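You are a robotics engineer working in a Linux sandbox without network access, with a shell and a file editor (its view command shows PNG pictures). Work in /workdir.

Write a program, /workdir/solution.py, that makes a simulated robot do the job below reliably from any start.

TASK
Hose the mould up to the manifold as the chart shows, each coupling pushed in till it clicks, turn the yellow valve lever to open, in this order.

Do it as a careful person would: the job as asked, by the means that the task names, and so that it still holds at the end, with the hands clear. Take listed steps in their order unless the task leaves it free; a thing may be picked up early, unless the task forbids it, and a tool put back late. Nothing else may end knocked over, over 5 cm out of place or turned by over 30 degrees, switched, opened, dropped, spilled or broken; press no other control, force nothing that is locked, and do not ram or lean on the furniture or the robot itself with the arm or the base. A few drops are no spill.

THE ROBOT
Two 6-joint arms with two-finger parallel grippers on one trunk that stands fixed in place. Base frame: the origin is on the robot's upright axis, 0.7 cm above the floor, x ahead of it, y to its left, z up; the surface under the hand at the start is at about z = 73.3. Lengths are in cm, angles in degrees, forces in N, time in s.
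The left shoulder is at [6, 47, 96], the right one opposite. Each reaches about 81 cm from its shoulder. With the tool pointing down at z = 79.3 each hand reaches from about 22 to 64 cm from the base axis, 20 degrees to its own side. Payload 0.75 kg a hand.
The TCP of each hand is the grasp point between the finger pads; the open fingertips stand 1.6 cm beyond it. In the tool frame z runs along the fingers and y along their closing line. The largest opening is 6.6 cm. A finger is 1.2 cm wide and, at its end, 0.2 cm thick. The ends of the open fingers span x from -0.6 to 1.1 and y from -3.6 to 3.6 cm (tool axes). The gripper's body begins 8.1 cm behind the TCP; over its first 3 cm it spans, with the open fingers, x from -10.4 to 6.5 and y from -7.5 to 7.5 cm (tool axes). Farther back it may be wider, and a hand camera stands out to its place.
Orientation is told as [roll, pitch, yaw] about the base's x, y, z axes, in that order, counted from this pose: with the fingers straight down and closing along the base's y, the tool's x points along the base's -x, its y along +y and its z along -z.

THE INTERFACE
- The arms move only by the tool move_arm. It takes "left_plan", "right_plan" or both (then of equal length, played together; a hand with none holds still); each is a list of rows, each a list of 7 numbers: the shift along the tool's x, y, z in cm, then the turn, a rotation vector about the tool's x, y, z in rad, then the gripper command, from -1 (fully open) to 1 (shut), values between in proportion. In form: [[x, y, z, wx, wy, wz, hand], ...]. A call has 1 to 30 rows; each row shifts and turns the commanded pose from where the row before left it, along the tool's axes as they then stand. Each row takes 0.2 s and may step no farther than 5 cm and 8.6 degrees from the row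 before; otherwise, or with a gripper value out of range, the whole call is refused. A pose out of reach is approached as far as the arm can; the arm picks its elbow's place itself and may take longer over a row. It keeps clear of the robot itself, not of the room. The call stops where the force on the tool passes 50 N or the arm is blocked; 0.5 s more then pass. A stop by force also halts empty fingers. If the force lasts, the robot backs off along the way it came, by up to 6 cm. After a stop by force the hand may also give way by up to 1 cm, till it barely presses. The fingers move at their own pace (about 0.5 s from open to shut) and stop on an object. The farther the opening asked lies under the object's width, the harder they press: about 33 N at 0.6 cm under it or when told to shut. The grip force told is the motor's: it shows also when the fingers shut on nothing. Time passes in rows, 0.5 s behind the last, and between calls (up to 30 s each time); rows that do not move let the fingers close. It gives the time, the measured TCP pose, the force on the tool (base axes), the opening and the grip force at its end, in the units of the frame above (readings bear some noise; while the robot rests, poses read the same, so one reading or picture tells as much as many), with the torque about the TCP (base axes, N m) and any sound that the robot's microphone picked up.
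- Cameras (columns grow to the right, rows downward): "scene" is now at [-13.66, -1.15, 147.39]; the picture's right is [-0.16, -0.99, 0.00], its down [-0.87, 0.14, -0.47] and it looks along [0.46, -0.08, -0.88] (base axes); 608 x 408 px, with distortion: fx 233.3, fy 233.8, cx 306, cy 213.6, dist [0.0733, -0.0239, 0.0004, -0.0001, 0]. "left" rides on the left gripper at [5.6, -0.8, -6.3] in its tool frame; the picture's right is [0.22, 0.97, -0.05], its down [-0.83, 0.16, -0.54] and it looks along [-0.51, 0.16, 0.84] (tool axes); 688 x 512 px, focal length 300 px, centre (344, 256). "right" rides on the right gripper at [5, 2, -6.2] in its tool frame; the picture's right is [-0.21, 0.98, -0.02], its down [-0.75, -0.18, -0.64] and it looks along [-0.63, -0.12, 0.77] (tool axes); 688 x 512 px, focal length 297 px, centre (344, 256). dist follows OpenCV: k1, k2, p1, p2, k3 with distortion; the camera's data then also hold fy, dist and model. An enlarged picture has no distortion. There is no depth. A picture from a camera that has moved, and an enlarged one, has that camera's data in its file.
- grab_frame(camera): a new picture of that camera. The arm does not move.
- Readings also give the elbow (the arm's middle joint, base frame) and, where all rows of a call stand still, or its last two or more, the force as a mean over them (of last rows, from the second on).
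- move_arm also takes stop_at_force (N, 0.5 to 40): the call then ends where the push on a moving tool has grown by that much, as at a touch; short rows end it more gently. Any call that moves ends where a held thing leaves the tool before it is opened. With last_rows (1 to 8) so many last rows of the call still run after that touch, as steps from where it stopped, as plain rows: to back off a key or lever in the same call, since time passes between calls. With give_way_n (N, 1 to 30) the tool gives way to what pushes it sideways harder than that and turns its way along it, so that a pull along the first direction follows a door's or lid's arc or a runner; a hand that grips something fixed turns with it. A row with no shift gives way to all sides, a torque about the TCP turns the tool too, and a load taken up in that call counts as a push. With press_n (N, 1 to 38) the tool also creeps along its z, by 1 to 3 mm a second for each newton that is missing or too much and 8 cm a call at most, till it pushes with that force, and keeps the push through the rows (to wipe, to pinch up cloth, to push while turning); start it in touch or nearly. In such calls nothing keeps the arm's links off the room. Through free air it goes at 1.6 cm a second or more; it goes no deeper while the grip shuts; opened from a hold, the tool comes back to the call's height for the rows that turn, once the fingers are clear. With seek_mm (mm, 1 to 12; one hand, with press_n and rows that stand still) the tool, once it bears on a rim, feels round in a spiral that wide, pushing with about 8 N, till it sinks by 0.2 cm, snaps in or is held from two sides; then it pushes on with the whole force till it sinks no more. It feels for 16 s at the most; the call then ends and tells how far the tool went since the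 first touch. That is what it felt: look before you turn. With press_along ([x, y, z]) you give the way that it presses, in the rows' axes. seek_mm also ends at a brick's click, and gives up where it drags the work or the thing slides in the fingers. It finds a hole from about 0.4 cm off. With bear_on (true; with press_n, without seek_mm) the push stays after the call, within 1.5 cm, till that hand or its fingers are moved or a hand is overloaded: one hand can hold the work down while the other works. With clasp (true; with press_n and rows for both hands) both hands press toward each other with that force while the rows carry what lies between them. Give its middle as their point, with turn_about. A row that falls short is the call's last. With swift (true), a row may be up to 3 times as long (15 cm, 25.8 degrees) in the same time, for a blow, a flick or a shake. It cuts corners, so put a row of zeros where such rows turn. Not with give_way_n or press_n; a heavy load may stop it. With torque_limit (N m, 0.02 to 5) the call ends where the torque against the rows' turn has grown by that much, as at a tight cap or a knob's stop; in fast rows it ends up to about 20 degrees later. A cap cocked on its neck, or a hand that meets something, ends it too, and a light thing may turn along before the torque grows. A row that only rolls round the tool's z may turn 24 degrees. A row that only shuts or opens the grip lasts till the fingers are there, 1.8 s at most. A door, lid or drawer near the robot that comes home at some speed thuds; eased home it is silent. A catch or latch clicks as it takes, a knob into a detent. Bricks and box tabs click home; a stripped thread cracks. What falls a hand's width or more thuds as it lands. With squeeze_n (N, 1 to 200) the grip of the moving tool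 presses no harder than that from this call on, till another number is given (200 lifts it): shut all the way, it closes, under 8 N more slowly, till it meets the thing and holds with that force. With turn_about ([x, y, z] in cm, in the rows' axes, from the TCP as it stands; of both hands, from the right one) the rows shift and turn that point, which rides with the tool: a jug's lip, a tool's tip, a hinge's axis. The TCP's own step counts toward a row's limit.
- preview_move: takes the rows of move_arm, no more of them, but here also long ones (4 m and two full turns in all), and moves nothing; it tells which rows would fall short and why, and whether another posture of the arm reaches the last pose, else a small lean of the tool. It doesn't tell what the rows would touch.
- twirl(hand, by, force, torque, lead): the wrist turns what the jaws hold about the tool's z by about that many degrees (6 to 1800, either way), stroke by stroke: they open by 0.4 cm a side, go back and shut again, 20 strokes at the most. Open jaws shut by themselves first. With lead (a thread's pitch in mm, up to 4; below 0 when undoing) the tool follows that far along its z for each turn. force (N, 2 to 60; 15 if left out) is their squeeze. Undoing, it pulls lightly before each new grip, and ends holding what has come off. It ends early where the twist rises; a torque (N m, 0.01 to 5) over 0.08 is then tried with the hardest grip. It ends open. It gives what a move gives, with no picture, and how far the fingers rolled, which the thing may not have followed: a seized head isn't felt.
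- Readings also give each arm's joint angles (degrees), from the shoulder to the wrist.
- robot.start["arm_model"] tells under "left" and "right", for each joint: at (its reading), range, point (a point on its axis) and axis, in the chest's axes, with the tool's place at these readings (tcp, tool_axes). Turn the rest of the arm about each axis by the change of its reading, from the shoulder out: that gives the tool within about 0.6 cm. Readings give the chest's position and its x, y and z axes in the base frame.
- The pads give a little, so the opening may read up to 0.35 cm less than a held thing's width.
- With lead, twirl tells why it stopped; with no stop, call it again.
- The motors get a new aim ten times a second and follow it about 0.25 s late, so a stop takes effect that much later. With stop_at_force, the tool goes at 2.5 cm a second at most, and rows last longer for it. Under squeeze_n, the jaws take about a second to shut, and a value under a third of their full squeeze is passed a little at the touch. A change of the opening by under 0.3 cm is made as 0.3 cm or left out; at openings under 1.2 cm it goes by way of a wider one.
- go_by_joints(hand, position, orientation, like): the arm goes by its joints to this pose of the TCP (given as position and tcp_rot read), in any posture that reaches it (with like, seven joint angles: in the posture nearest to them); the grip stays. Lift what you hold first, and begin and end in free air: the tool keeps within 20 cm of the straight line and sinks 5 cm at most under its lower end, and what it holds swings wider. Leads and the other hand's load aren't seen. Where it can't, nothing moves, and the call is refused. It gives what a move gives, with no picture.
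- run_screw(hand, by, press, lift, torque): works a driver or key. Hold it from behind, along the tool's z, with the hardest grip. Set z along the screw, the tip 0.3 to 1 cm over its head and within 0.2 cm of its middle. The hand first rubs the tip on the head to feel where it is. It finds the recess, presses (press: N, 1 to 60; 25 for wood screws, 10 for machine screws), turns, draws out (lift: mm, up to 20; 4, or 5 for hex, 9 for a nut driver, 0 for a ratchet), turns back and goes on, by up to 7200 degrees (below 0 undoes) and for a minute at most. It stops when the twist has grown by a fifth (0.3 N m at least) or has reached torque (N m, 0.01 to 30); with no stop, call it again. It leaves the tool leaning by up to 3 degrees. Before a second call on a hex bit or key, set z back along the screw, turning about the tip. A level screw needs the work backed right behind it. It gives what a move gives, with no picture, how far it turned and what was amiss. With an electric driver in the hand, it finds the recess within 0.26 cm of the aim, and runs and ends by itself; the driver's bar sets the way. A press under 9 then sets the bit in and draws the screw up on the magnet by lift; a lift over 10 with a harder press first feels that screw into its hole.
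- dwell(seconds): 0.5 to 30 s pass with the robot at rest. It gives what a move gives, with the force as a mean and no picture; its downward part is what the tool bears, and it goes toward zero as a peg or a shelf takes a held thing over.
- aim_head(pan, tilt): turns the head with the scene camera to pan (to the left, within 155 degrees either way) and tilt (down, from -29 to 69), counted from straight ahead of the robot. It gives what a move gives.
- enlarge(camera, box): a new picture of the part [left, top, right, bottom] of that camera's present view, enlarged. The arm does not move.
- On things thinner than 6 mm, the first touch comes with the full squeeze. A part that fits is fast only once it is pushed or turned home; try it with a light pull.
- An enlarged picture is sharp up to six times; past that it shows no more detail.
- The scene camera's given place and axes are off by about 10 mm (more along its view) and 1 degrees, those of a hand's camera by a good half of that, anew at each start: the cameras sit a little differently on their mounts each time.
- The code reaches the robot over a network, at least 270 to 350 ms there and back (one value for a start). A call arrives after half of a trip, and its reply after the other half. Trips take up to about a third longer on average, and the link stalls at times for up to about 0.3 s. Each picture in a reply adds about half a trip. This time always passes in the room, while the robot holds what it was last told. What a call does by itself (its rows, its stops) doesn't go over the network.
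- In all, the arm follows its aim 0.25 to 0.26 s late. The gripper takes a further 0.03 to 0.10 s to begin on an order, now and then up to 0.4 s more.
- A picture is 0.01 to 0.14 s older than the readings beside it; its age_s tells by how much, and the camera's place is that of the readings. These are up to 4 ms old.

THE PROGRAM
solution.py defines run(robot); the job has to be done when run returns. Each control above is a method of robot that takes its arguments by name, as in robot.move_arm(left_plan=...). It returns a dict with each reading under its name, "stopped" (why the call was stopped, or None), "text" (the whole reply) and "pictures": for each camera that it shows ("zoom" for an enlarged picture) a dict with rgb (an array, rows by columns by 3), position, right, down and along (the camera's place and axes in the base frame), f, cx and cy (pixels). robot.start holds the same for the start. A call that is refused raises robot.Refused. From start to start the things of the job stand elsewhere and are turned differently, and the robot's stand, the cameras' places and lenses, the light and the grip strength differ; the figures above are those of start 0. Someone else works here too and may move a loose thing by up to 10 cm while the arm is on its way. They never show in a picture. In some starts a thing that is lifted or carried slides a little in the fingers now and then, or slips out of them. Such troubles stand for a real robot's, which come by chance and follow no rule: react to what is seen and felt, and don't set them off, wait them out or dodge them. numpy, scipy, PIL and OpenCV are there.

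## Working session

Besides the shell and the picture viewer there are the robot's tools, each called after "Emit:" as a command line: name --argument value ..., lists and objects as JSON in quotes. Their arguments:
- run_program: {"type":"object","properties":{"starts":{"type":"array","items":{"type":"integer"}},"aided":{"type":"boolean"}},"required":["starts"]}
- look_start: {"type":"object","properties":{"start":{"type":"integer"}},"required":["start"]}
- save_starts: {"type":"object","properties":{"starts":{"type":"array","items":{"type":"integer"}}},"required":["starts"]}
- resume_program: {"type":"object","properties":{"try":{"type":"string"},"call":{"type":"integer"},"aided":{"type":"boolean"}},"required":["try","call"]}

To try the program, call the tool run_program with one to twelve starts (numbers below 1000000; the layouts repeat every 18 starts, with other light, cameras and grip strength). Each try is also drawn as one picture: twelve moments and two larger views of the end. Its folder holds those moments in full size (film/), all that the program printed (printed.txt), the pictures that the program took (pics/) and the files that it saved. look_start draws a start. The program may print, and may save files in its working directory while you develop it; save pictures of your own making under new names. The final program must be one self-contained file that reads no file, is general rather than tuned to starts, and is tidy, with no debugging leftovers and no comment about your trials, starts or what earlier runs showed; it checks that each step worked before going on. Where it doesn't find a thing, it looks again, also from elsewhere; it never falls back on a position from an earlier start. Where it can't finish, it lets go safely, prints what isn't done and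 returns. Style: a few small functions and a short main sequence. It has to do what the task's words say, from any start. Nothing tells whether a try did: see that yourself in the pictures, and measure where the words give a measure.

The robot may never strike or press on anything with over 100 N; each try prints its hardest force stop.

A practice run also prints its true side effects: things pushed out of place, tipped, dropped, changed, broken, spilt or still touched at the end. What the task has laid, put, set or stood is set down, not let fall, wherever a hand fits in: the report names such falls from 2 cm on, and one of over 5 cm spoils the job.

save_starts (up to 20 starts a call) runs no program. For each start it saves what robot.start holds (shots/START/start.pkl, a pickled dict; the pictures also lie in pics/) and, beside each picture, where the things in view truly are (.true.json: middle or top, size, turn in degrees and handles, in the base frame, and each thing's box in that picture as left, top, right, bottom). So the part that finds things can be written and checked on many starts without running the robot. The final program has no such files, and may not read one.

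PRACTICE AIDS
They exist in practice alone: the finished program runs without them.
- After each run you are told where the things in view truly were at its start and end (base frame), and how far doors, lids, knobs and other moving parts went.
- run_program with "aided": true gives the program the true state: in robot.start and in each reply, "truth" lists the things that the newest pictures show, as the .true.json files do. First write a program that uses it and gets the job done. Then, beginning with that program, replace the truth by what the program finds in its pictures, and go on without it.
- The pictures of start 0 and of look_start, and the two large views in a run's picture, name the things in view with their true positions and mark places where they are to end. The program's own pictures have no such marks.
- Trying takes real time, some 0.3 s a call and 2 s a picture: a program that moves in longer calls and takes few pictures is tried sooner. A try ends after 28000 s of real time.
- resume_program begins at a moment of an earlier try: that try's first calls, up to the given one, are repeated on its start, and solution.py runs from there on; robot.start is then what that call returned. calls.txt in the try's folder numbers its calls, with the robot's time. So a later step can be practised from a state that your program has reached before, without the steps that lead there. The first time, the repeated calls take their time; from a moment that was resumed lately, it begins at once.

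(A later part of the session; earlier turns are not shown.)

```bash
cd /workdir && cat src/g_plan* src/h_work* src/z_main*
```

```text
# ---------------------------------------------------------------- room and reach

# How far the hand may lean back over the hose, and how well it then sees both tip and port.
TILTS = {-2: 0.55, 4: 0.7, 10: 0.85, 16: 1, 22: 0.85, 28: 0.3}
GRIPS = {tilt: frame((-0.4, 0, -0.85), pitch=tilt) for tilt in TILTS}  # a coupling in the hand
STRADDLE = 3.3  # the opening that passes over a sleeve

Way = namedtuple("Way", "comfort arm grip")


def clearances(bench, points):
    """How far these points are from the blocks and the plugged couplings."""
    solids = [(bench.blocks[name], *box, 0) for name in SOLIDS for box in SOLIDS[name]]
    solids += [(bench.port(name), (-6, 0, 0), (0, 0, 0), SLEEVE_RADIUS) for name in bench.plugged]
    least = np.inf
    for pose, low, high, rounding in solids:
        local = place(inv(pose), points)
        least = np.minimum(least, norm(local - np.clip(local, low, high), axis=-1) - rounding)
    return least


def comfort(bench, arm, pose):
    """Up to 1 where the hand has room and reach to spare, below 0 where it can't go."""
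    points = place(pose, arm.corners(STRADDLE))
    room = min(clearances(bench, points).min(), points[:, 0].min() - BODY)
    return min(arm.spare(pose) / 25, 2.5 * (room - 0.2), 1)


def lane(bench, name):
    """The length and the bend (degrees a cm) of a run-up to that port with room for the hose."""
    def room(choice):
        length, bend = choice
        start = bench.port(name) @ frame(yaw=bend * (length + 0.6)) @ frame((-length - TIP, 0, 0))
        return min(clearances(bench, place(start, [(-2.2, 0, 0), (-4.2, 0, 0)])).min(), 0.6)

    return max([(3, 0), (1.4, 0), (1.4, 4), (1.4, -4)], key=room)


def at_port(bench, name, roll, grip, depth, aside=0):
    """The hand's pose when the tip is at that depth, in the lane or beside it."""
    skew = lane(bench, name)[1] * (0.6 - depth + 4 * abs(aside))
    return (bench.port(name) @ frame(yaw=skew) @ frame((depth - TIP, 0, 0), roll)
            @ frame((0, aside, 0)) @ inv(grip))


def best_roll(bench, arm, grip, name):
    """The comfort of plugging with this grip, and the sideways lean that gives it."""
    def worst(roll):
        return min(comfort(bench, arm, end @ frame(roll=roll) @ inv(grip))
                   for end in ends) * (1 - abs(roll) / 100)

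    ends = [at_port(bench, name, 0, frame(), depth)
            for depth in (-lane(bench, name)[0], TIP - COLLAR)]
    return max((worst(roll), roll) for roll in range(-36, 37, 6))


def plugging_ways(bench, name):
    """The better ways to reach that port, with their comfort as a share of the best."""
    ways = [Way(best_roll(bench, arm, grip, name)[0] * TILTS[tilt], arm, grip)
            for arm, (tilt, grip) in product(bench.arms, GRIPS.items())]
    best = max(way.comfort for way in ways)
    if best <= 0:
        raise Failed("no hand can get at it")
    return [way._replace(comfort=way.comfort / best) for way in ways if way.comfort > 0.35 * best]


def span(bench, colour):
    """The length of a taut hose between its ports, round the mould's nearer corner if need be."""
    start, end = (place(inv(bench.blocks["mould"]) @ bench.port(name), EXIT)
                  for name in bench.chart[colour])
    corner = np.array([-0.5, np.copysign(12, start[1]), 0])
    hindered = abs(start[1]) > 12 and np.cross(corner - end, start - end)[2] * start[1] < 0
    return norm(start - corner) + norm(end - corner) if hindered else norm(start - end)


def servable(bench, name):
    """Whether a hand and the hose can get to that port; prints why not."""
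    colour = bench.colour(name)
    try:
        plugging_ways(bench, name)
        if name == bench.chart[colour][1] and span(bench, colour) > LONGEST_HOSE:
            raise Failed(f"the {colour} hose is too short for the way the mould stands")
    except Failed as why:
        print(f"Port {name}: {why}.")
        return False
    return True


def plugging_order(bench):
    """The mould's own loop from the right, then the other ports from the left."""
    def turn(name):
        across = any(PORTS[port][0] == "manifold" for port in bench.chart[bench.colour(name)])
        return list(PORTS).index(name) * (1 if across else -1)

    return sorted(PORTS, key=turn)


def carrying_ways(bench):
    """The ways to take hold on the bench; a sideways lean is for tight places only."""
    grips = [(1 - abs(tilt - 22) / 40, grip) for tilt, grip in GRIPS.items()]
    grips += [(0.15, GRIPS[tilt] @ frame(roll=roll)) for tilt, roll in product((4, 22), (-16, 16))]
    return [Way(ease, arm, grip) for arm, (ease, grip) in product(bench.arms, grips)]


def best_way(bench, ways, *ends):
    """The best of these ways for a hand that also has to reach a coupling at these poses."""
    def rated(way):
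        rest = min(comfort(bench, way.arm, end @ inv(way.grip)) for end in ends)
        return way._replace(comfort=min(way.comfort, 2 * rest))

    return max(map(rated, ways), key=itemgetter(0), default=Way(-1, None, None))


def other_hoses(bench, colour):
    return np.concatenate([points for other, points in bench.hoses.items() if other != colour])


def room_at(bench, colour, places, above=0):
    """How far fingers that come down on these places stay from the blocks and the other hoses."""
    others = other_hoses(bench, colour)
    others = others[others[:, 2] > bench.top() + above]
    flare = np.interp(others[:, 2] - bench.top(), [1, 4], [0, 2])
    gaps = norm((places[..., None, :] - others) * FLAT, axis=-1) - flare
    return np.minimum(gaps.min(-1, initial=np.inf), clearances(bench, places) - 1)


def room_later(bench, name, places):
    """The room at these places once the hoses that come before that port's have been hung."""
    order, room = plugging_order(bench), np.inf
    for colour in {bench.colour(port) for port in set(order[:order.index(name)]) - bench.plugged}:
        if colour != bench.colour(name):
            legs = [place(bench.port(port), np.linspace(0, (-16, 0, 0), 10))
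                    for port in bench.chart[colour]]
            room = min(room, np.min(distance(places * FLAT, np.linspace(*legs, 10) * FLAT)) - 1.5)
    return room


def free_spot(bench, name, end):
    """The way to carry that end to a free spot from where a hand gets on to its port; the spot."""
    def merit(spot):
        body = place(spot, [(-3, 0, 0), (0, 0, 0), (2, 0, 0)])
        return (6 * min(*room_at(bench, colour, body), room_later(bench, name, body), 4)
                - norm(body[1] - place(port, (-16, 0, 0))) - 0.7 * norm(body[1] - end[:3, 3]))

    colour, port, onward = bench.colour(name), bench.port(name), plugging_ways(bench, name)
    places = (45, 0, bench.top() + SLEEVE_RADIUS) + grid((18, 1.5), (45, 1.5), (0, 1))
    for anchor in bench.anchors(colour):
        places = places[norm(places - anchor, axis=1) < max(norm(place(port, EXIT) - anchor), 24)]
    spots = [frame(point, yaw=np.clip(heading(pointing(point, point - end[:3, 3])), -most, most))
             for point in places for most in (20, 50)]
    for spring, spot in product((2.5, 1, 0), sorted(spots, key=merit, reverse=True)[:700]):
        if all(best_way(bench, onward, spot @ frame((x, y, 0))).comfort > 0.05
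               for x, y in ((spring, spring), (spring, -spring), (-spring / 2, 0))):
            way = best_way(bench, carrying_ways(bench), end, spot)
            if way.comfort > 0.05:
                return way, spot
    raise Failed("no hand can bring the coupling to a free spot")


def snags(bench, colour, way, poses):
    """Whether the hand's camera would sweep through another hose between these poses."""
    ends = [place(pose @ inv(way.grip) @ way.arm.mount, CAMERA) for pose in poses]
    return distance(np.linspace(*ends, 6), other_hoses(bench, colour)).min() < 1.5


def tug_merits(bench, colour, end, hold, goals):
    """Best are short, untried pulls with room that leave the end free and pointing ahead."""
    leash, trails = norm(end - hold), unit(end - goals)
    ends = goals + leash * trails
    on_the_way = room_at(bench, colour, np.linspace(hold[None], goals, 7), above=1.5).min(0)
    return (8 * min(room_at(bench, colour, hold), 3) - leash * (2 + leash / 20)
            + np.interp(on_the_way, [-1, 0.5, 3], [-60, 2, 12])
            + 6 * np.minimum(room_at(bench, colour, ends), ends[:, 0] - BODY - 6).clip(max=5)
            + 30 * np.minimum(trails[:, 0], 0.7)
            + distance(goals, end) - 1.3 * distance(goals, hold)
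            - 8 * sum(distance(goals, tried) < 4 for tried in bench.tugged[-5:]))


def best_tug(bench, colour, end):
    """The way to draw the end at that place into the open, and the hose's poses in that pull."""
    own, tugs = bench.hoses[colour], []
    pulls = np.concatenate([circle(0, far, "", axes=(0, 1), count=18).points for far in (6, 9, 12)])
    for i in np.flatnonzero((own[:, 2] < bench.top() + 2) & (distance(own, end) > 4))[::2]:
        near = own[distance(own, own[i]) < 2]
        axis = np.linalg.svd(near - near.mean(0))[2][0] * FLAT
        point = np.r_[own[i, :2], bench.top() + 0.7]
        goals = point + pulls
        draws = distance(goals, end) > norm(end - point) + 3
        for anchor in bench.anchors(colour):
            draws &= distance(goals, anchor) < max(norm(point - anchor) + 1, 0.85 * SPACING * i - 3)
        merits = tug_merits(bench, colour, end, point, goals)
        tugs += [(merit, pointing(point, way), pointing(goal, way))
                 for merit, goal in zip(merits[draws], goals[draws]) for way in (axis, -axis)]
    for _, *poses in sorted(tugs, key=itemgetter(0), reverse=True):
        ways = [way for way in carrying_ways(bench) if not snags(bench, colour, way, poses)]
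        way = best_way(bench, ways, *poses)
        if way.comfort > 0.2:
            return way, *poses
    raise Failed(f"no hand can get at the {colour} hose")


def route(bench, arm, colour, goal):
    """Poses that lead a held coupling round the blocks, and round or else over hanging hoses."""
    def lifted(pose, height):
        return raised(pose, bench.top() + height - pose[2, 3])

    def room(poses):
        points = np.concatenate([place(pose, body) for pose in poses])
        return clearances(bench, points).min() if min(map(arm.spare, poses)) > -4 else -1

    def cost(poses):
        places = np.array([pose[:3, 3] for pose in poses])
        low = places[0, 2] < bench.top() + PORT_HEIGHT
        gaps = distance(np.linspace(places[::2], places[1:2], 12) * FLAT, loops * FLAT)
        crossing = gaps.min() < min(5, 0.9 * gaps[0].min())
        for anchor in bench.anchors(colour):
            first, middle, last = distance(places, anchor)
            crossing += 3.0 * (middle > max(first, 24 if low else last) + 1)
        return (norm(places[1] - midway[:3, 3]) * (1 if low else 3)
                + crossing * (200 if low else 40))

    start, body = arm.pose(), np.r_[arm.corners(2), [(2.6, 0, -2), (-3, 0, -1), (0, 0, -1.8)]]
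    loops = np.reshape([point for other, points in bench.hoses.items() for point in points
                        if len(bench.anchors(other)) == 2], (-1, 3))
    midway = lifted(arm.path(start, goal, 2)[1], 9.3)
    routes = [(lifted(start, z), lifted(frame(aside) @ midway, z), lifted(goal, max(z, 9.3)))
              for z in (3.5, 9.3, 11.5, 14.5) for aside in grid((18, 3), (18, 3), (0, 1))]
    for first, via, last in sorted(routes, key=cost):
        needed = np.clip(0.8 * room([first, last]), 0.8, 2.5)
        if room([via]) > needed < room(arm.path(first, via, 8) + arm.path(via, last, 8)):
            note('route', first[:3, 3], via[:3, 3], last[:3, 3], cost((first, via, last)))  #DEV
            return first, via, last
    raise Failed("there is no way round the blocks")


# ---------------------------------------------------------------- finding the couplings

def head_views(bench):
    middle = np.mean([place(bench.port(name), (-10, 0, -PORT_HEIGHT)) for name in PORTS], axis=0)
    right, left = (45, -32, middle[2]), (45, 28, middle[2])
    for point, width in (middle, 66), (right, 62), (left, 62), (middle, 40):
        yield bench.look(point, width)


def hand_views(bench):
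    for x, y in product((32, 44), (-10, 10, -30, 30)):
        arm = bench.arms[y < 0]
        arm.jaws = OPEN
        with suppress(Stopped):
            arm.move(frame((x, y, bench.top() + 22), pitch=20), rest=2)
        view = arm.look()
        arm.go_home()
        yield view


def loose_ends(bench, colour, views):
    """The couplings of that hose that are not plugged in."""
    ports = [name for name in bench.chart[colour] if name in bench.plugged]
    known = [place(bench.port(name), (-COLLAR, 0, 0)) for name in ports]
    ends = []
    for view in views:
        for end in find_couplings(view, colour, bench.top() + SLEEVE_RADIUS, 1):
            ray = unit(end[:3, 3] - view.pose[:3, 3])
            if all(norm(np.cross(ray, point - end[:3, 3])) > 1.7 for point in known):
                known.append(end[:3, 3])
                ends.append(end)
        if len(known) >= 2:
            break
    note('ends', colour, *ends, *truths(colour))  #DEV
    return ends[:2 - len(ports)]


def inspect(bench):
    """See where the blocks stand and what is in their ports. Gives the unlatched couplings."""
    unlatched = {}
    for block, pose in bench.blocks.items():
        view = bench.look(place(pose, (-1, 0, 0)), 30)
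        seen, hits = fit(view, pose, SHAPES[block].outline, 0.6, (0.5, 0.5, 0.2, 0.1, 0.1, 1))
        note('block', block, inv(pose) @ seen, hits.mean())  #DEV
        if hits.mean() < 0.17:
            moved = find_block_anywhere(bench, bench.look(pose[:3, 3], 70), block)
            bench.blocks[block] = pose if moved is None else raised(moved, (pose - moved)[2, 3])
            continue
        for name in (name for name in PORTS if PORTS[name][0] == block):
            port = seen @ inv(pose) @ bench.port(name)
            view.hide(place(port, (0.5, 0, 0) + grid((0.8, 0.8), (0.7, 0.7), (0.6, 0.6))))
            guesses = [port @ frame((-COLLAR - out, 0, 0)) for out in (0, 0.6)]
            score, end = fit_coupling(view, bench.colour(name), guesses, 0.3,
                                      (1, 0.2, 0.03, 0.1, 1, 3))
            note('in', name, score, inv(port) @ end @ frame((TIP, 0, 0)))  #DEV
            if score < 0.34 or (inv(port) @ end)[0, 3] < -COLLAR - 0.35:
                if name in bench.plugged: note('LOST', name)  #DEV
                bench.plugged.discard(name)
            if score >= 0.38 and name not in bench.plugged:
                unlatched[name] = bench.port(name) @ inv(port) @ end
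    return unlatched


def trace_hoses(bench):
    """Points along each hose, which sinks from the ports that hold it toward the bench."""
    def hanging(pixels, free):
        height = np.interp(free, [2, 18], [PORT_HEIGHT, 2.5 * len(anchors) - 2])
        return view.on_level(pixels, bench.top() + height[:, None])

    view = bench.look((40, bench.blocks["manifold"][1, 3] - 13, bench.top()), 100)
< truncated lines 308-354 >
...dth in (4, 5, OPEN, OPEN):
        joints[1] -= SLACK[1]
        with suppress(Stopped):
            if arm.jaws < width:
                arm.grip(width)
        with suppress(Stopped):
            clear = arm.pose_at(joints) @ frame((0, 0, 3))
            arm.move(arm.pose_at(joints), clear, step=0.8, rest=0)
            arm.move(raised(clear, max(0, bench.top() + 22 - clear[2, 3])), step=2, rest=0)
            return arm.go_home()
    raise Failed(f"the {arm.side} hand is caught")


def clear_hands(bench):
    for arm in bench.arms:
        if arm.aim is not arm.home:
            withdraw(bench, arm)


def hover(bench, arm, pose, width):
    arm.jaws, arm.lead, arm.sounds = width, np.zeros(6), []
    arm.move(raised(pose, max(0, bench.top() + 20 - pose[2, 3])), pose, rest=2)


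def pick(bench, arm, colour, end, grip, slack=(1.5, 1.5, 1.5, 0.1, 10, 10)):
    """Take a coupling by its sleeve, looking again at each stage of the way down."""
    def above(height, along=0):
        lift = max(0, bench.top() + SLEEVE_RADIUS - 0.2 - end[2, 3])
        level = raised(pointing(end[:3, 3], end[:3, 0]), lift)
        return level @ frame((along, 0, 0)) @ inv(grip) @ frame((0, 0, height))

    hover(bench, arm, above(9, -1.5), 5)
    view = arm.look()
    end = refit(view, colour, guesses_around(view, colour, end), 0.5, slack)
    for height in (5.5, 2.8):
        note('pick', end)  #DEV
        arm.ease(above(height), learn=1)
        end = refit(arm.look(), colour, [end], 0.7, slack)
    arm.grip(STRADDLE)
    for attempt in range(5):
        miss = arm.ease(above(0), learn=0.5)
        note('down', end, miss, arm['wrist_force'])  #DEV
        if np.all(abs(miss[:3]) < np.add((0.4, 0.5, 0.4), 0.07 * attempt)):
            arm.grip(0)
            break
        arm.ease(above(1.5))
        if attempt > 1 and miss[2] > 1:
            break
    note('opening', arm['opening'])  #DEV
    if not 1.4 < arm["opening"] < 1.9:
        raise Failed(f"the {colour} coupling was not gripped")


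def carry(bench, arm, colour, goal):
    arm.move(*route(bench, arm, colour, goal), goal, step=2, rest=2)
    if arm["opening"] < 1.4:
        raise Failed("the coupling slipped out of the fingers")


def lay_down(bench, arm, colour, spot, grip):
    goal = raised(spot, max(0, bench.top() + SLEEVE_RADIUS - spot[2, 3])) @ inv(grip)
    carry(bench, arm, colour, raised(goal, 4))
    arm.lead = np.zeros(6)
    arm.ease(raised(goal, 2), learn=1)
    arm.ease(raised(goal, 0.7))
    note('laid', inv(goal) @ arm.pose(), arm['wrist_force'])  #DEV


# ---------------------------------------------------------------- plugging in

def sight(bench, arm, name, grip, reach):
    """Measure the held coupling and its port in one picture. Gives the grip."""
    block = PORTS[name][0]
    held = arm.pose() @ frame(grip[:3, 3] * (1, 0, 1), pitch=np.degrees(-np.arcsin(grip[2, 0])))
    view = arm.look(place(held, (1.5, 0, 0)), 12)
    guesses = (held @ frame((x, 0, z), pitch=pitch)
               for pitch, z, x in product((0, -12, 12), (0, -0.4, 0.4), (0, -0.6, 0.6)))
    held = refit(view, bench.colour(name), guesses, reach, (1.5, 0.1, 1.5, 0.1, 10, 1))
    pose, hits = fit(view, bench.blocks[block], SHAPES[block].outline, reach,
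                     (reach, reach, reach, 0.3, 0.3, 0.3))
    note('sight', inv(arm.pose()) @ held, pose, hits.sum())  #DEV
    if hits.sum() >= 20:
        bench.blocks[block] = pose
    elif reach > 0.5 and hits.sum() < 10:
        raise Failed(f"port {name} is not where it was seen")
    return inv(arm.pose()) @ held


def tip_in(bench, arm, name, grip):
    """The place of the held coupling's tip in its port's frame."""
    return place(inv(bench.port(name)) @ arm.pose() @ grip, (TIP, 0, 0))


def run_up(bench, arm, name, roll, grip, depth, learn=0.0):
    """Run the tip to that depth, from so far back that all joints slide on the way."""
    start, mouth, goal = (at_port(bench, name, roll, grip, x)
                          for x in (-lane(bench, name)[0], 0, depth))
    slack = SLACK * np.sign(arm.joints(mouth) - arm.joints(start))
    arm.move(arm.pose_at(arm.joints(start @ twist(arm.lead)) - slack), step=1.2, rest=0)
    arm.ease(start, goal, learn=learn)
    note('run', depth, inv(bench.port(name)) @ arm.pose() @ grip @ frame((TIP, 0, 0)), arm['wrist_force'])  #DEV


def run_in(bench, arm, name, roll, grip):
    """Run the tip into the bore and nudge it on. Tells whether it went in.

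    The arm is stiff only outward from its shoulder: across that, a deep run slides off.
    """
    port = bench.port(name)
    outward = unit((port[:3, 3] - arm.shoulder) * FLAT) @ port[:3, 0]
    run_up(bench, arm, name, roll, grip, np.clip(1.8 * outward ** 2, 0.2, 0.9))
    if norm(tip_in(bench, arm, name, grip)[1:]) < 0.25:
        arm.press(arm.pose(), port[:3, 3], 5 * port[:3, 0])
    depth, *aside = tip_in(bench, arm, name, grip)
    note('nudge', depth, *aside)  #DEV
    return depth > 0.33 + 0.4 * norm(aside)


def enter(bench, arm, name, grip):
    """Rehearse the run-up till it is true, then run the tip into the bore. Gives the grip."""
    roll = best_roll(bench, arm, grip, name)[1]
    carry(bench, arm, bench.colour(name),
          at_port(bench, name, roll, grip, -lane(bench, name)[0], 0.5 * arm.mount[1, 3]))
    grip = sight(bench, arm, name, grip, 0.6)
    arm.lead = np.zeros(6)
    for attempt in range(14):
        if comfort(bench, arm, at_port(bench, name, roll, grip, 0)) < -0.2:
            raise Failed("the coupling has slid in the fingers")
        run_up(bench, arm, name, roll, grip, -0.6 if attempt else -1, max(1 / (1 + attempt), 0.4))
        grip = sight(bench, arm, name, grip, 0.25)
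        if attempt and norm(tip_in(bench, arm, name, grip)[1:]) < 0.22:
            if run_in(bench, arm, name, roll, grip):
                return grip
    raise Failed(f"the coupling does not go into port {name}")


def push_home(bench, arm, name, grip):
    """Push along the bore, ever harder and then with a wiggle, till it clicks; ease off.

    A coupling that has only been drawn back within its latch goes home without a new click.
    """
    port = bench.port(name)
    start, entered = inv(port) @ arm.pose(), tip_in(bench, arm, name, grip)[0]
    for force, wiggle in zip(range(8, 73, 4), [0] * 6 + [1.5, -1.5] * 6):
        advance = frame((tip_in(bench, arm, name, grip)[0] - entered, 0, 0), wiggle)
        with suppress(Stopped):
            arm.press(port @ advance @ start, port[:3, 3], force * port[:3, 0])
        note('push', force, inv(port) @ arm.pose() @ grip @ frame((TIP, 0, 0)), arm['wrist_force'])  #DEV
        tip = tip_in(bench, arm, name, grip)
        astray = norm(tip - (1.1, 0, 0)) > 1 or (force >= 20 and tip[0] < min(0.68, entered + 0.3))
        if "snap" in arm.sounds or astray or arm.reply["stopped"] or norm(arm["wrist_force"]) > 45:
            break
    with suppress(Stopped):
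        arm.move(arm.pose(), step=1)
    if "snap" in arm.sounds:
        bench.clicks[name] = force
    elif force <= bench.clicks.get(name, np.inf):
        raise Failed(f"the coupling did not click in port {name}")
    bench.plugged.add(name)


def plug(bench, name, end):
    """Bring a loose end to its port; lay it back where that fails."""
    _, arm, grip = best_way(bench, plugging_ways(bench, name), end)
    bench.clicks.pop(name, None)
    pick(bench, arm, bench.colour(name), end, grip)
    try:
        grip = enter(bench, arm, name, grip)
        push_home(bench, arm, name, grip)
    except Failed:
        back = max(0, tip_in(bench, arm, name, grip)[0] + 1.4)
        with suppress(Stopped):
            arm.move(arm.pose() @ grip @ frame((-back, 0, 0)) @ inv(grip), step=0.6)
        if arm["opening"] > 0.5 and tip_in(bench, arm, name, grip)[0] < 0:
            lay_down(bench, arm, bench.colour(name), end, grip)
        raise


def push_again(bench, name, end):
    """Take a new grip on a coupling that sticks in its port unlatched."""
    _, arm, grip = max(plugging_ways(bench, name), key=itemgetter(0))
    grip = grip @ frame(roll=-best_roll(bench, arm, grip, name)[1])
    pick(bench, arm, bench.colour(name), end, grip, slack=(0.5, 0.5, 0.3, 0.1, 0.5, 0.5))
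    push_home(bench, arm, name, grip)


def shift(bench, name, end):
    """Move the end that is meant for that port to a better spot on the bench."""
    (_, arm, grip), spot = free_spot(bench, name, end)
    note('SHIFT', bench.colour(name), name, arm.side, grip, end, spot)  #DEV
    pick(bench, arm, bench.colour(name), end, grip)
    lay_down(bench, arm, bench.colour(name), spot, grip)


def tug(bench, name, end):
    """Draw an end that the fingers can't get at into the open, by its hose."""
    (_, arm, grip), hold, goal = best_tug(bench, bench.colour(name), end[:3, 3])
    note('SHIFT', bench.colour(name), 'TUG', arm.side, grip, end, hold, goal)  #DEV
    bench.tugged.append(goal[:3, 3])
    hover(bench, arm, hold @ inv(grip) @ frame((0, 0, 9)), 4)
    arm.ease(hold @ inv(grip) @ frame((0, 0, 4)), learn=1)
    arm.ease(hold @ inv(grip))
    arm.grip(0)
    note('opening', arm['opening'])  #DEV
    for pose in raised(hold, 1.5), raised(goal, 1.2):
        arm.ease(pose @ inv(grip))


def bystander(bench, name):
    """The port of a half-plugged hose whose free end is about to be covered, else this port."""
    return next((other for other in PORTS
                 if other not in bench.plugged and bench.anchors(bench.colour(other))
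                 and room_later(bench, other, bench.hoses[bench.colour(other)][-1]) < 1), name)


def next_step(bench, name, past):
    """The step that leads on toward that port after these past ones, with its port and end."""
    def drawbacks(end):
        return (best_way(bench, carrying_ways(bench), end).comfort < 0.05,
                room_at(bench, colour, end[:3, 3], above=1.5) < 1.3 - 0.5 * past.count(tug),
                best_way(bench, ways, end).comfort < 0.05,
                norm(end[:3, 3] - place(bench.port(port), (-12, 0, 0))))

    trace_hoses(bench)
    port = name if len(past) > 2 or bench.anchors(bench.colour(name)) else bystander(bench, name)
    colour, ways = bench.colour(port), plugging_ways(bench, port)
    ends = (loose_ends(bench, colour, head_views(bench))
            or loose_ends(bench, colour, hand_views(bench) if len(past) % 4 == 2 else []))
    if not ends:
        return tug, port, frame(bench.hoses[colour][-1])
    end = sorted(ends, key=drawbacks)[past.count(Failed) // 3 % len(ends)]
    unreachable, covered, too_far, _ = drawbacks(end)
    way = best_way(bench, ways, end)  #DEV
    note('PLAN', colour, port, way.arm and way.arm.side, way.comfort, way.grip, drawbacks(end))  #DEV
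    if unreachable or covered or past[-2:] == [Failed] * 2:
        return tug, port, end
    return shift if too_far or port != name else plug, port, end


def hose_up(bench, patience=8):
    """Look, take a step toward the first empty port, and so on; come back to a stubborn one."""
    past = {name: [] for name in plugging_order(bench) if servable(bench, name)}
    while True:
        snapshot(bench)  #DEV
        unlatched = inspect(bench)
        waiting = [name for name in past if name not in bench.plugged]
        name = min(waiting, key=lambda name: len(past[name]) // patience, default=None)
        if name is None or len(past[name]) == 2 * patience:
            break
        step, port, end = push_again, name, unlatched.get(name)
        try:
            if end is None:
                step, port, end = next_step(bench, name, past[name])
            step(bench, port, end)
        except Failed as why:
            print(f"Port {port}: {why}.")
            note('FAILED', str(why)[:60])  #DEV
            step = tug if step is tug else Failed
        past[name].append(step)
        clear_hands(bench)
    if len(bench.plugged) < len(PORTS):
        raise Failed("the valve has to stay shut while a port is empty")


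# ---------------------------------------------------------------- the valve

PIVOT = frame((2.7, -3.2, 4.7))  # of the lever, on the manifold; open, the lever points along x
FINGERTIP = np.array([0, 0, -1.4])


def lever_angle(bench):
    """How far the lever is from open."""
    pivot = bench.blocks["manifold"] @ PIVOT
    view = bench.look(pivot[:3, 3], 30)
    spots = [(point, "brass", 1 / 9) for point in (5, 0, 0) + grid((1.5, 1.5), (0.5, 0.5), (0, 1))]
    maps = {"brass": look_map(view, "brass", 0.3 * view.scale(pivot[:3, 3]))}
    score, lever = search(view, spots, maps, pivot[None, :3, 3], heading(pivot) + np.arange(-9, 99))
    note('lever', score, heading(inv(pivot) @ lever))  #DEV
    if score < 0.6:
        raise Failed("the lever was not found")
    return heading(inv(pivot) @ lever)


def push_lever(bench, arm, angle, firm):
    """Lead the shut fingers round behind the lever to its stop, pushing harder where they lag."""
    def behind(angle):
        tip = place(pivot @ frame(yaw=angle), (6.3, 0, -0.9))
        return frame(tip, 0, -42, heading(pointing(tip, tip - arm.shoulder))) @ frame(-FINGERTIP)

    pivot = bench.blocks["manifold"] @ PIVOT
    arm.jaws, arm.lead, force = 0, np.zeros(6), 0
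    angle += 18
    arm.move(raised(behind(angle + 25), 10), raised(behind(angle + 25), 1.5), rest=0)
    arm.ease(raised(behind(angle + 10), 1), learn=1)
    arm.ease(behind(angle), learn=0.5)
    for _ in range(60):
        stride = np.clip(angle / 2 - 3, 2, 5)
        goal, onward = behind(angle - stride), -(pivot @ frame(yaw=angle))[:3, 1]
        arm.press(goal, place(goal, FINGERTIP), force * onward, step=0.2)
        tip = place(inv(pivot) @ arm.pose(), FINGERTIP)
        gain = angle - heading(pointing(tip, tip))
        note('turn', angle - gain, force, norm(tip[:2]), tip[2], arm['wrist_force'])  #DEV
        angle, force = angle - gain, max(force + 0.7 * stride - gain, 0)
        at_stop = angle < 3 or norm(arm["wrist_force"]) > (firm if angle < 10 else 47)
        if at_stop or force > 50 or norm(tip) > 8.5:
            break
    arm.ease(behind(angle + 15))


def open_valve(bench):
    arm = bench.arms[0]
    for attempt in range(8):
        angle = lever_angle(bench)
        if angle < (1.5 if attempt < 2 else 3.5):
            return
        with suppress(Stopped):
            push_lever(bench, arm, angle, 38 if angle > 10 else 43)
        with suppress(Stopped):
            arm.move(arm.pose() @ frame((0, 0, 4)), step=1)
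        withdraw(bench, arm)
    raise Failed("the lever does not turn")


# ---------------------------------------------------------------- the job

def run(robot):
    bench = Bench(robot)
    try:
        survey(bench)
        hose_up(bench)
        open_valve(bench)
    except (Failed, robot.Refused) as why:
        with suppress(Failed, robot.Refused):
            clear_hands(bench)
        undone = [f"port {name}" for name in PORTS if name not in bench.plugged] + ["the valve"]
        print(f"Stopped: {why}. Not done: {', '.join(undone)}.")
```

```bash
cd /workdir && sed -n 66,125p src/h_work.py; cat src/e_arm.py; cat m1.py; cat su.py
```

```text
def trace_hoses(bench):
    """Points along each hose, which sinks from the ports that hold it toward the bench."""
    def hanging(pixels, free):
        height = np.interp(free, [2, 18], [PORT_HEIGHT, 2.5 * len(anchors) - 2])
        return view.on_level(pixels, bench.top() + height[:, None])

    view = bench.look((40, bench.blocks["manifold"][1, 3] - 13, bench.top()), 100)
    for name, boxes in SOLIDS.items():
        for low, high in boxes:
            corners = list(product(*zip(np.subtract(low, 0.7), np.add(high, 0.7))))
            view.hide(place(bench.blocks[name], corners))
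    wide = int(2.5 * view.scale(BENCH_MIDDLE))
    for colour in bench.chart:
        mask = (look_map(view, colour, 0.8) > 0.55) & (view.hidden == 0)
        mask &= ~ndimage.binary_opening(mask, np.ones((wide, wide)))
        pixels, anchors = np.argwhere(mask)[:, ::-1], bench.anchors(colour)
        points = view.on_level(pixels, bench.top() + 0.5)
        for _ in range(2 * len(anchors)):
            points = hanging(pixels, distance(points, anchors))
        start = anchors[0] if anchors else (30, 0, bench.top())
        points = middle_line(points, start, bridge=5 if colour == "black" else 9)
        if len(anchors) == 1:
            along = SPACING * np.arange(len(points)) - 3
            points = hanging(view.project(points), np.maximum(along, distance(points, anchors)))
        note('hose', colour, len(points))  #DEV
        if len(anchors) == 2:
            points = np.linspace(points, points[::-1], 8)[:4].reshape(-1, 3)
        bench.hoses[colour] = points


def guesses_around(view, colour, end):
    """Where a coupling that the head camera saw at `end` may lie in a hand's view."""
    for step in sorted(grid((0.7, 0.7), (0.6, 0.6), (0, 1)), key=norm):
        yield end @ frame(step)
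    for lift in (0, 1.8, 3.6):
        for pose in find_couplings(view, colour, end[2, 3] + lift, 4):
            if norm(pose[:3, 3] - end[:3, 3]) < 5 and pose[:3, 0] @ end[:3, 0] > 0.7:
                yield pose


def refit(view, colour, guesses, reach, slack):
    score, pose = fit_coupling(view, colour, guesses, reach, slack)
    note('refit', score)  #DEV
    if score < 0.3:
        raise Failed(f"the {colour} coupling is not where it was seen")
    return pose


# ---------------------------------------------------------------- picking up and laying down

def withdraw(bench, arm):
    """Let go, draw the fingers off and take the hand away; open wider where they stick."""
    joints = arm.angles()
    for width in (4, 5, OPEN, OPEN):
        joints[1] -= SLACK[1]
        with suppress(Stopped):
            if arm.jaws < width:
                arm.grip(width)
        with suppress(Stopped):
            clear = arm.pose_at(joints) @ frame((0, 0, 3))


# ---------------------------------------------------------------- the arms

OPEN = 6.6
BODY = 18.5  # the robot's own front
# Corners of the hand's rail and bracket, and of its camera in the camera's frame.
PALM = [*product((-2.8, 2.8), (-7.5, -5, -2, 2, 5, 7.5), [8.1]),
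        *product((6.5, 10.4), (-2.2, 2.2), [9.6])]
CAMERA = list(product((-1, 1), (-1, 1), (-2, 0)))
JOINT_RANGES = np.array([[-120, -40, 18, -85, 10, -168], [120, 78.5, 152, 85, 120, 168]])
STIFFNESS = np.array([7000, 30000, 30000, 7500, 15000, 1000])  # of the joints, N cm a radian
SLACK = np.radians([0.4, 2.2, 1.4, 0.8, 1.2, 0.8])  # what a joint's command loses in turning back
MOST_LAG = np.radians(6.7)  # a joint that lags much more counts as blocked


def about_y(angle):
    c, s = np.cos(angle), np.sin(angle)
    return np.array([[c, 0, s], [0, 1, 0], [-s, 0, c]])


def about_z(angle):
    c, s = np.cos(angle), np.sin(angle)
    return np.array([[c, -s, 0], [s, c, 0], [0, 0, 1]])


class Arm:
    """One arm. Its hand's frame lies at the TCP: x away from the camera, z up the fingers."""

    def __init__(self, robot, side):
        self.robot, self.side, self.reply = robot, side, robot.start
        model = robot.start["arm_model"][side]
        points = np.array(model["point"])
        self.shoulder = points[1] + robot.start["chest position"]
        self.links = norm(np.diff([points[1], points[3], points[5], model["tcp"]], axis=0), axis=1)
        self.home = frame((27, np.sign(self.shoulder[1]) * 52, 108))
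        self.offsets = np.zeros(6)  # true joint angles less the motors' angles
        self.aim, self.jaws = self.pose(), OPEN
        self.given_mount = inv(self.aim) @ View(robot.start["pictures"][side]).pose
        self.mount = self.given_mount
        self.lead = np.zeros(6)  # how far the command has to run ahead of the hand
        self.sounds = []

    def __getitem__(self, reading):
        return self.reply[f"{self.side}_{reading}"]

    def angles(self):
        return self.joints(frame(self["position"], *self["tcp_rot"])) + self.offsets

    def pose(self):
        return self.pose_at(self.angles())

    def joints(self, pose):
        """The joint angles for that pose, or for the nearest one that the arm stretches to."""
        upper, fore, hand = self.links
        wrist = pose[:3, 3] + hand * pose[:3, 2] - self.shoulder
        bend = (wrist @ wrist - upper ** 2 - fore ** 2) / (2 * upper * fore)
        elbow = np.arccos(np.clip(bend, -1, np.cos(np.radians(JOINT_RANGES[0, 2] - 1))))
        shoulder = np.arccos(unit(wrist)[2]) - np.angle(upper + fore * np.exp(1j * elbow))
        waist = np.arctan2(wrist[1], wrist[0])
        rest = (about_z(waist) @ about_y(shoulder + elbow)).T @ pose[:3, :3] * [-1, 1, -1]
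        way = np.copysign(1, rest[0, 2])
        return np.array([waist, shoulder, elbow, np.arctan2(way * rest[1, 2], way * rest[0, 2]),
                         way * np.arccos(rest[2, 2]),
                         np.arctan2(way * rest[2, 1], -way * rest[2, 0])])

    def pose_at(self, joints):
        upper = about_z(joints[0]) @ about_y(joints[1])
        fore = upper @ about_y(joints[2])
        hand = fore @ about_z(joints[3]) @ about_y(joints[4]) @ about_z(joints[5])
        pose = np.eye(4)
        pose[:3, :3] = hand * [-1, 1, -1]
        pose[:3, 3] = self.shoulder + self.links @ [upper[:, 2], fore[:, 2], hand[:, 2]]
        return pose

    def spare(self, pose):
        """Degrees left before a joint leaves its useful range; below 0 out of reach."""
        return np.min((np.degrees(self.joints(pose)) - JOINT_RANGES) * [[1], [-1]])

    def corners(self, width):
        """Points on the outside of the hand at that opening, in the hand's frame."""
        fingers = finger(width, 1, range(8)) + finger(width, -1, range(8))
        return np.r_[fingers, PALM, place(self.mount, CAMERA)]

    def within_reach(self, pose):
        ahead = max(0, BODY - place(pose, self.corners(0))[:, 0].min())
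        return self.pose_at(self.joints(frame((ahead, 0, 0)) @ pose))

    def path(self, start, goal, count):
        """Poses along the straight line, turned as the joints would turn them."""
        poses = [self.pose_at(joints)
                 for joints in np.linspace(self.joints(start), self.joints(goal), count + 1)]
        for pose, position in zip(poses, np.linspace(start[:3, 3], goal[:3, 3], count + 1)):
            pose[:3, 3] = position
        return [start, *map(self.within_reach, poses[1:])]

    def move(self, *poses, step=3.0, rest=1):
        """Lead the commanded pose through these poses, by so many cm a row."""
        rows = []
        for pose in poses:
            pose = self.pose_at(self.joints(pose) - self.offsets)
            sizes = norm(steps(self.path(self.aim, pose, 8)).reshape(-1, 2, 3), axis=2) * [8, 190]
            path = self.path(self.aim, pose, int(sizes.max() / step) + 1)
            rows += list(steps(path))
            self.aim = path[-1]
        rows = [[*map(float, row * np.tile([-1, 1, -1], 2)), float(1 - 2 * self.jaws / OPEN)]
                for row in rows + [np.zeros(6)] * rest]
        for i in range(0, len(rows), 30):
            self.reply = self.robot.move_arm(**{f"{self.side}_plan": rows[i:i + 30]})
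            if self.reply.get("heard"):
                self.sounds.append(self.reply["heard"])
                note('heard', self.reply["heard"])  #DEV
            self.check_arrival()

    def check_arrival(self):
        if self.reply["stopped"] or "out of reach" in self.reply["text"]:
            note('STOP', [v for k, v in self.reply.items() if k == 'stopped' or 'reach' in k])  #DEV
            self.aim = frame(self["position"], *self["tcp_rot"])
            raise Stopped(f"the {self.side} arm was stopped")

    def swing(self, pose):
        """Go by the joints. This also sets the commanded pose anew."""
        self.reply = self.robot.go_by_joints(
            hand=self.side, position=pose[:3, 3].tolist(),
            orientation=Rotation.from_matrix(pose[:3, :3]).as_euler("xyz", degrees=True).tolist(),
            like=np.degrees(np.insert(self.joints(pose), 2, 0)).tolist())
        self.aim = pose
        self.check_arrival()

    def go_home(self):
        """Leave the head camera's view."""
        try:
            self.swing(self.home)
        except self.robot.Refused:
            self.move(self.home)
            self.swing(self.home)

    def ease(self, *poses, learn=0.0):
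        """Glide through near poses, and learn that share of the miss at the last. Gives the miss.

        The joints stick and jump in small moves, but trail an even move always alike.
        """
        self.move(*(pose @ twist(self.lead) for pose in poses), step=0.6)
        miss = untwist(inv(poses[-1]) @ self.pose())
        self.lead = self.lead - learn * miss
        return miss

    def press(self, pose, point, force, step=0.6):
        """Command the joints so far past `pose` that the hand exerts that force at `point`."""
        joints = self.joints(pose @ twist(self.lead))
        local = place(inv(self.pose_at(joints)), point)
        levers = [(place(self.pose_at(joints + d), local) - point) * 1e4 for d in 1e-4 * np.eye(6)]
        ahead = joints + levers @ force / STIFFNESS - self.angles()
        self.move(self.pose_at(self.angles() + ahead.clip(-MOST_LAG, MOST_LAG)), step=step)

    def grip(self, width):
        self.jaws = width
        self.move()

    def look(self, point=None, width=None):
        """The camera's view, or its enlarged view of so many cm around a point."""
        camera = self.pose() @ self.mount
        view = take_view(self.robot, self.side, camera, point, width)
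        view.pose = camera
        for side in (-1, 1):
            if self.jaws or side * self.mount[1, 3] > self["opening"] / 2:
                view.hide(place(self.pose(), finger(self["opening"], side, (0, 5))))
        return view


def take_view(robot, name, camera=None, point=None, width=None):
    if point is None:
        return View(robot.grab_frame(camera=name)["pictures"][name])
    lens = View(robot.start["pictures"][name])
    lens.pose = camera
    half = lens.size / 2 * np.clip(width * lens.scale(point) / lens.size[0], 1 / 6, 0.95)
    middle = np.clip(lens.project(point), half, lens.size - half)
    box = [int(edge) for edge in np.r_[middle - half, middle + half]]
    return View(robot.enlarge(camera=name, box=box)["pictures"]["zoom"])


def run(robot):
    bench = restored(robot)
    try:
        if bench is None:
            bench = Bench(robot); survey(bench)
        hose_up(bench)
        snapshot(bench)
        open_valve(bench)
    except Failed as why: print(why)
    bench.look((48,-5,75),70)
# su.py run... : the steps of each run; details only where something stands out
from dev import *
np.set_printoptions(precision=1)
for k in sys.argv[1:]:
  for run in sorted(glob.glob(f'/workdir/runs/{int(k.split(".")[0]):03d}_'+('start'+k.split('.')[1] if '.' in k else '*'))):
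    N=pickle.load(open(run+'/notes.pkl','rb')); S=[i for i,n in enumerate(N) if n[1]=='SNAP']; out=[]
    for a,b in zip(S,S[1:]+[len(N)]):
        G={}
        for n in N[a:b]: G.setdefault(n[1],[]).append(n[2:])
        if 'SHIFT' in G: x=G['SHIFT'][0]; s=('TUG' if x[1]=='TUG' else 'shift')+f' {x[0]} {x[2][0]}'; g=x[3]
        elif 'PLAN' in G: x=G['PLAN'][0]; s=f'{x[1][:3]} {x[2][0]}{x[3]:.1f}'; g=x[4]
        elif 'lever' in G: s='lever '+str([round(x[1]) for x in G['lever']]); g=None
        elif 'FAILED' in G or 'push' in G: s='?'; g=None
        else: continue
        s=f'@{N[a][0]} {s}'+(f' t{six(g)[4]:.0f}' if g is not None else '')
        if len(G.get('down',[]))>2: s+=f" dn{len(G['down'])} {G['down'][-1][1][:3]}"
        if 'opening' in G and not 1.6<G['opening'][0][0]<1.72: s+=f" op{G['opening'][0][0]}"
        if 'sight' in G and min(x[2] for x in G['sight'])<32: s+=f" h{min(x[2] for x in G['sight'])}"
        if len(G.get('run',[]))>5: R=[x for x in G['run'] if x[0]>0]; s+=f" runs{len(G['run'])}/{len(R)}"
        if 'push' in G: s+=f" F{G['push'][-1][0]}"
        if 'LOST' in G: s+=' LOST'+G['LOST'][0][0]
        if 'STOP' in G: s+=' STOP'*len(G['STOP'])
        if 'FAILED' in G: s+=' FAIL '+G['FAILED'][0][0][-24:]
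        out.append(' '.join(s.split()))
    print(run[14:],' | '.join(out))
```

```bash
cd /workdir && cat src/c_models.py src/f_bench.py
```

```text
# ---------------------------------------------------------------- shapes of the things

PORT_HEIGHT = 5.5
SLEEVE_RADIUS = 0.9
SLEEVE = list(product((-0.6, 0, 0.6), (-0.55, 0, 0.55), [0]))
COLLAR, TIP = 1.73, 2.99
EXIT = (-3.93, 0, 0)  # where the hose leaves a plugged coupling, in the port's frame
LONGEST_HOSE = 43
# Cylinders (from, to, radius, colour): tip, collar, sleeve, ferrule and hose.
COUPLING = [(COLLAR, TIP, 0.41, "brass"), (1.24, COLLAR, 0.805, "brass"),
            (-1.24, 1.24, SLEEVE_RADIUS, None), (-2.2, -1.24, 0.6, "white"),
            (-4.2, -2.2, 0.45, "white")]
# Left to right, as on the chart: the block of each port and its y there.
PORTS = {"RETURN": ("manifold", 3.2), "FLOW": ("manifold", -3.2), "1": ("mould", 8.4),
         "2": ("mould", 2.8), "3": ("mould", -2.8), "4": ("mould", -8.4)}
# Each block as boxes between two corners: body, valve stem and shut lever; body and top plate.
SOLIDS = {"manifold": [((0, -6.2, -6), (5.5, 6.2, 2.3)), ((1.9, -4, 0), (3.5, 0, 4.2)),
                       ((2, -1.1, 0), (3.4, 4.5, 5.3))],
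          "mould": [((0, -11.5, -6), (14, 11.5, 2.1)), ((2.8, -13, -6), (15, 13, 4.7))]}

# Spots are (point, look, weight) and serve the coarse search; the outline serves the fit.
Shape = namedtuple("Shape", "spots outline")


def ring(y):
    return join([circle((0, y, 0), 1.048, "brass"), circle((0, y, 0), 0.753, "brass", -1),
                 circle((0, y, 0), 0.478, "black")])


def mould_shape():
    spots, edges = [((8.5, 0, 5.1), "light", -0.5)], []
    for y in (PORTS[name][1] for name in "1234"):
        spots += [((1.44, y, 2.04), "light", 1), ((0, y, -2.8), "light", 1), ((0, y, 0), "ring", 1)]
        edges += [ring(y), rectangle((0, y, -2.8), (2.02, 1.83), "white"),
                  rectangle((1.44, y, 2.04), (1.84, 2.02), "white", (0, 1))]
    spots += [((1.44, y, 2.04), "light", -1) for y in (-5.6, 0, 5.6)]
    for radius, weight in ((1.9, 0.4), (4.2, -0.4)):
        disc = circle((8.5, 0, 5.1), radius, "white", axes=(0, 1), count=6)
        spots += [(point, "light", weight) for point in disc.points]
    return Shape(spots, join(edges))


def manifold_shape():
    spots, edges = [((2.7, y, 4.6), "brass", 1.5) for y in (0.7, 2, 3.3)], []
    spots += [((2.7, -3.2, 3), "ring", 1), ((1, 3.8, 2.1), "light", 1)]
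    for y, colour in ((3.2, "red"), (-3.2, "blue")):
        spots += [((0, y + side, -2.8), colour, 1) for side in (-1.7, 0, 1.7)]
        spots += [((0, y, 0), "ring", 1)]
        edges += [ring(y), rectangle((0, y, -2.81), (5.4, 1.61), colour)]
    return Shape(spots, join(edges))


def finger(width, side, ups):
    """Corners of a finger at that opening, so many cm up from its tip, in the hand's frame."""
    return [(x, side * (width / 2 + y), up - 1.4) for up in ups
            for x in (-0.95 - 0.21 * up, 0.07 + 0.35 * up)
            for y in (0.1 * up - 0.01, 0.22 + min(0.43 * up, 2.6))]


def fingers_shape():
    """The ends of the wide open fingers, in the hand's frame."""
    edges = []
    for side in (-1, 1):
        front, back = (0.05, 3.29 * side, -1.37), (-0.93, 3.29 * side, -1.37)
        edges += [line(front, (1.1, 3.575 * side, 1.63), (1, 0, 0), "black", 15),
                  line(back, front, (0, 0, -1), "black", 9),
                  line((-0.93, 3.49 * side, -1.37), (-1.34, 4.35 * side, 0.63), (-1, 0, 0),
                       "black", 15)]
    edges = join(edges)
    spots = [(point - 0.25 * sign * out, "dark", sign) for sign in (-1, 1)
             for point, out in zip(edges.points[::3], edges.outward[::3])]
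    return Shape(spots, edges)


SHAPES = {"mould": mould_shape(), "manifold": manifold_shape(), "fingers": fingers_shape()}


def entry(eye, points, part):
    """How far on the way from `eye` to each point a part is met (1 at the point)."""
    start, end, radius, _ = part
    way = points - eye
    a = np.sum(way[:, 1:] ** 2, axis=1) + 1e-9
    b = way[:, 1:] @ eye[1:]
    root = b * b - a * (eye[1:] @ eye[1:] - radius ** 2)
    ends = np.sort((np.array([start, end]) - eye[0]) / (way[:, :1] + 1e-9))
    first = np.maximum((-b - np.sqrt(abs(root))) / a, ends[:, 0])
    last = np.minimum((-b + np.sqrt(abs(root))) / a, ends[:, 1])
    return np.where((root > 0) & (first < last), first, np.inf)


def coupling_outline(colour, eye):
    """The edges of a coupling that show from `eye`."""
    parts = [(*part[:3], part[3] or colour) for part in COUPLING]
    seen = []
    for part in parts[:-2]:
        start, end, radius, shade = part
        edges = []
        for side in (-1, 1):
            turn = np.arctan2(eye[2], eye[1]) + side * np.arccos(min(radius / norm(eye[1:]), 1))
            out = np.array([0, np.cos(turn), np.sin(turn)])
            edges.append(line(radius * out + (start, 0, 0), radius * out + (end, 0, 0), out, shade,
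                              3 + int(4 * (end - start))))
            x = end if side > 0 else start
            rim = circle((x, 0, 0), radius, shade, count=24)
            near = rim.outward @ eye > radius
            rim.outward[near] = (side, 0, 0)
            edges.append([field[near != (side * (eye[0] - x) > 0)] for field in rim])
        edges = join(edges)
        clear = np.ones(len(edges.points), bool)
        for other in parts:
            if other is not part:
                met = entry(eye, edges.points + 0.03 * edges.outward, other)
                clear &= np.isinf(met) if other[3] == shade else met > 0.99
        seen.append([field[clear] for field in edges])
    return join(seen)


# ---------------------------------------------------------------- the bench

class Bench:
    """What is known of the work, in one frame that both arms and the head camera share."""

    def __init__(self, robot):
        self.robot = robot
        self.arms = [Arm(robot, "left"), Arm(robot, "right")]
        self.blocks, self.hoses, self.chart, self.plugged = {}, {}, None, set()
        self.clicks = {}  # the push at which the coupling that is now in each port has clicked
        self.tugged = []  # the places that hoses have been drawn to
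        self.head, self.head_fix = None, np.eye(4)

    def aim_head(self, pan, tilt):
        self.robot.aim_head(pan=pan, tilt=tilt)
        self.head = take_view(self.robot, "scene").pose

    def look(self, point, width):
        camera = self.head @ self.head_fix
        view = take_view(self.robot, "scene", camera, np.asarray(point, float), width)
        view.pose = camera
        return view

    def port(self, name):
        block, y = PORTS[name]
        return self.blocks[block] @ frame((0, y, 0))

    def colour(self, name):
        return next(colour for colour, names in self.chart.items() if name in names)

    def anchors(self, colour):
        """Where that hose leaves the ports that it is plugged into."""
        return [place(self.port(name), EXIT) for name in self.chart[colour] if name in self.plugged]

    def top(self):
        return self.blocks["manifold"][2, 3] - PORT_HEIGHT


def first_found(what, attempts):
    for found in attempts:
        if found is not None:
            return found
    raise Failed(f"{what} was not found")


def find_block_anywhere(bench, view, name):
    """Look closely at the likeliest places of a block in this view of the head camera."""
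    places = BENCH_MIDDLE + grid((28, 0.7), (45, 0.7), (0, 1))
    for _ in range(3):
        guess = coarse_pose(view, SHAPES[name], places, range(-115, 116, 5), grain=0.6)
        pose = find_block(bench.look(guess[:3, 3], 40), name, guess, 1, 1)
        if pose is not None:
            view.hide(place(pose, [spot[0] for spot in SHAPES[name].spots]))
            return pose
        places = places[norm(places - guess[:3, 3], axis=1) > 4]
    return None


def overviews(bench):
    for pan, tilt, y, width in ((-4, 52, 5, 125), (15, 45, 25, 90), (-10, 48, -10, 90),
                                (0, 50, 0, 150)):
        bench.aim_head(pan, tilt)
        yield bench.look(BENCH_MIDDLE + (3, y, 0), width)


def finger_views(arm):
    for yaw in (0, 25, -25, 50, -50):
        arm.move(frame((32, arm.home[1, 3] * 0.55, 100), yaw=yaw), rest=2)
        view = take_view(arm.robot, arm.side)
        view.pose = arm.given_mount
        yield view


def viewpoints(arm, block, count):
    """Widely different poses, well above the work, from which the hand sees a block's ports."""
    poses = []
    for yaw, tilt, roll, far in product((0, -20, 20, -40, 40), (32, 22, 0), (0, -20, 20), (27, 34)):
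        down = np.radians(tilt + 42 if tilt else 40)
        lens = arm.mount[:3, 3] * (1, 0 if tilt else -2, 1)
        target = lens + far * np.array([np.cos(down), 0, -np.sin(down)])
        pose = frame(block[:3, 3], roll, -tilt, heading(block) + yaw) @ frame(-target)
        if arm.spare(pose) > 5 and pose[2, 3] > block[2, 3] + 10 and 28 < pose[0, 3] < 56:
            poses.append(pose)
    chosen = poses[:1]
    while 0 < len(chosen) < min(count, len(poses)):
        chosen.append(max(poses, key=lambda p: min(norm(p[:3, :3] - q[:3, :3]) for q in chosen)))
    return sorted(chosen, key=heading)


def solve_offsets(bench, sightings):
    """Fit the arms' joint offsets and the blocks' level poses to what the hands have seen."""
    seen = dict(bench.blocks)

    def misfit(x):
        for arm, offsets in zip(bench.arms, x[:12].reshape(2, 6)):
            arm.offsets = np.radians(offsets)
        for (name, pose), step in zip(seen.items(), x[12:].reshape(2, 4)):
            bench.blocks[name] = frame(pose[:3, 3] + step[:3], yaw=heading(pose) + step[3])
        errors = [untwist(inv(bench.blocks[name]) @ arm.pose_at(angles + arm.offsets) @ relative)
                  for arm, angles, name, relative in sightings]
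        misfit.e = np.array(errors)  #DEV
        return np.r_[np.ravel(errors / np.repeat([0.12, 0.01], 3)),
                     x / np.r_[[0.7, 0.7, 0.7, 3, 3, 3] * 2, [5] * 8]]

    misfit(least_squares(misfit, np.zeros(20), loss="soft_l1", f_scale=2).x)
    note('calib', len(sightings), np.sqrt((misfit.e**2).mean(0))*[1,1,1,57,57,57], *[np.degrees(a.offsets) for a in bench.arms], *bench.blocks.values())  #DEV
    return seen


def align_head(bench, view, seen):
    """Correct the head camera's pose so that it sees the blocks where the hands do."""
    def pixels(blocks):
        points = [place(blocks[name], SHAPES[name].outline.points[::9]) for name in seen]
        return view.project(np.concatenate(points)).ravel()

    def misfit(step):
        view.pose = bench.head @ twist(step)
        return np.r_[(pixels(bench.blocks) - wanted) / 0.5, step / np.repeat([1.5, 0.015], 3)]

    view.pose = bench.head
    wanted = pixels(seen)
    bench.head_fix = twist(least_squares(misfit, np.zeros(6)).x)
    note('head', bench.head_fix)  #DEV


def survey(bench):
    """Read the chart, find the blocks, and calibrate cameras and arms on them."""
    for arm in bench.arms:
        arm.mount = first_found("a finger", map(find_camera_mount, finger_views(arm)))
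        arm.go_home()
    for view in overviews(bench):
        bench.chart = read_chart(view) or bench.chart
        bench.blocks = {name: find_block_anywhere(bench, view, name) for name in SOLIDS}
        if all(found is not None for found in (bench.chart, *bench.blocks.values())):
            break
    else:
        raise Failed("the chart, the mould or the manifold was not found")
    sightings = []
    for arm in bench.arms:
        for name, block in bench.blocks.items():
            for pose in viewpoints(arm, block, 4):
                arm.move(pose, rest=3)
                found = find_block(arm.look(block[:3, 3], 36), name, block, 5, 8)
                note('sight', arm.side, name, arm.pose(), found)  #DEV
                if found is not None:
                    sightings.append((arm, arm.angles(), name, inv(arm.pose()) @ found))
        arm.move(raised(arm.pose(), 8), rest=0)
        arm.go_home()
        if sum(sighting[0] is arm for sighting in sightings) < 2:
            raise Failed(f"the {arm.side} hand does not see the ports")
    align_head(bench, view, solve_offsets(bench, sightings))
```

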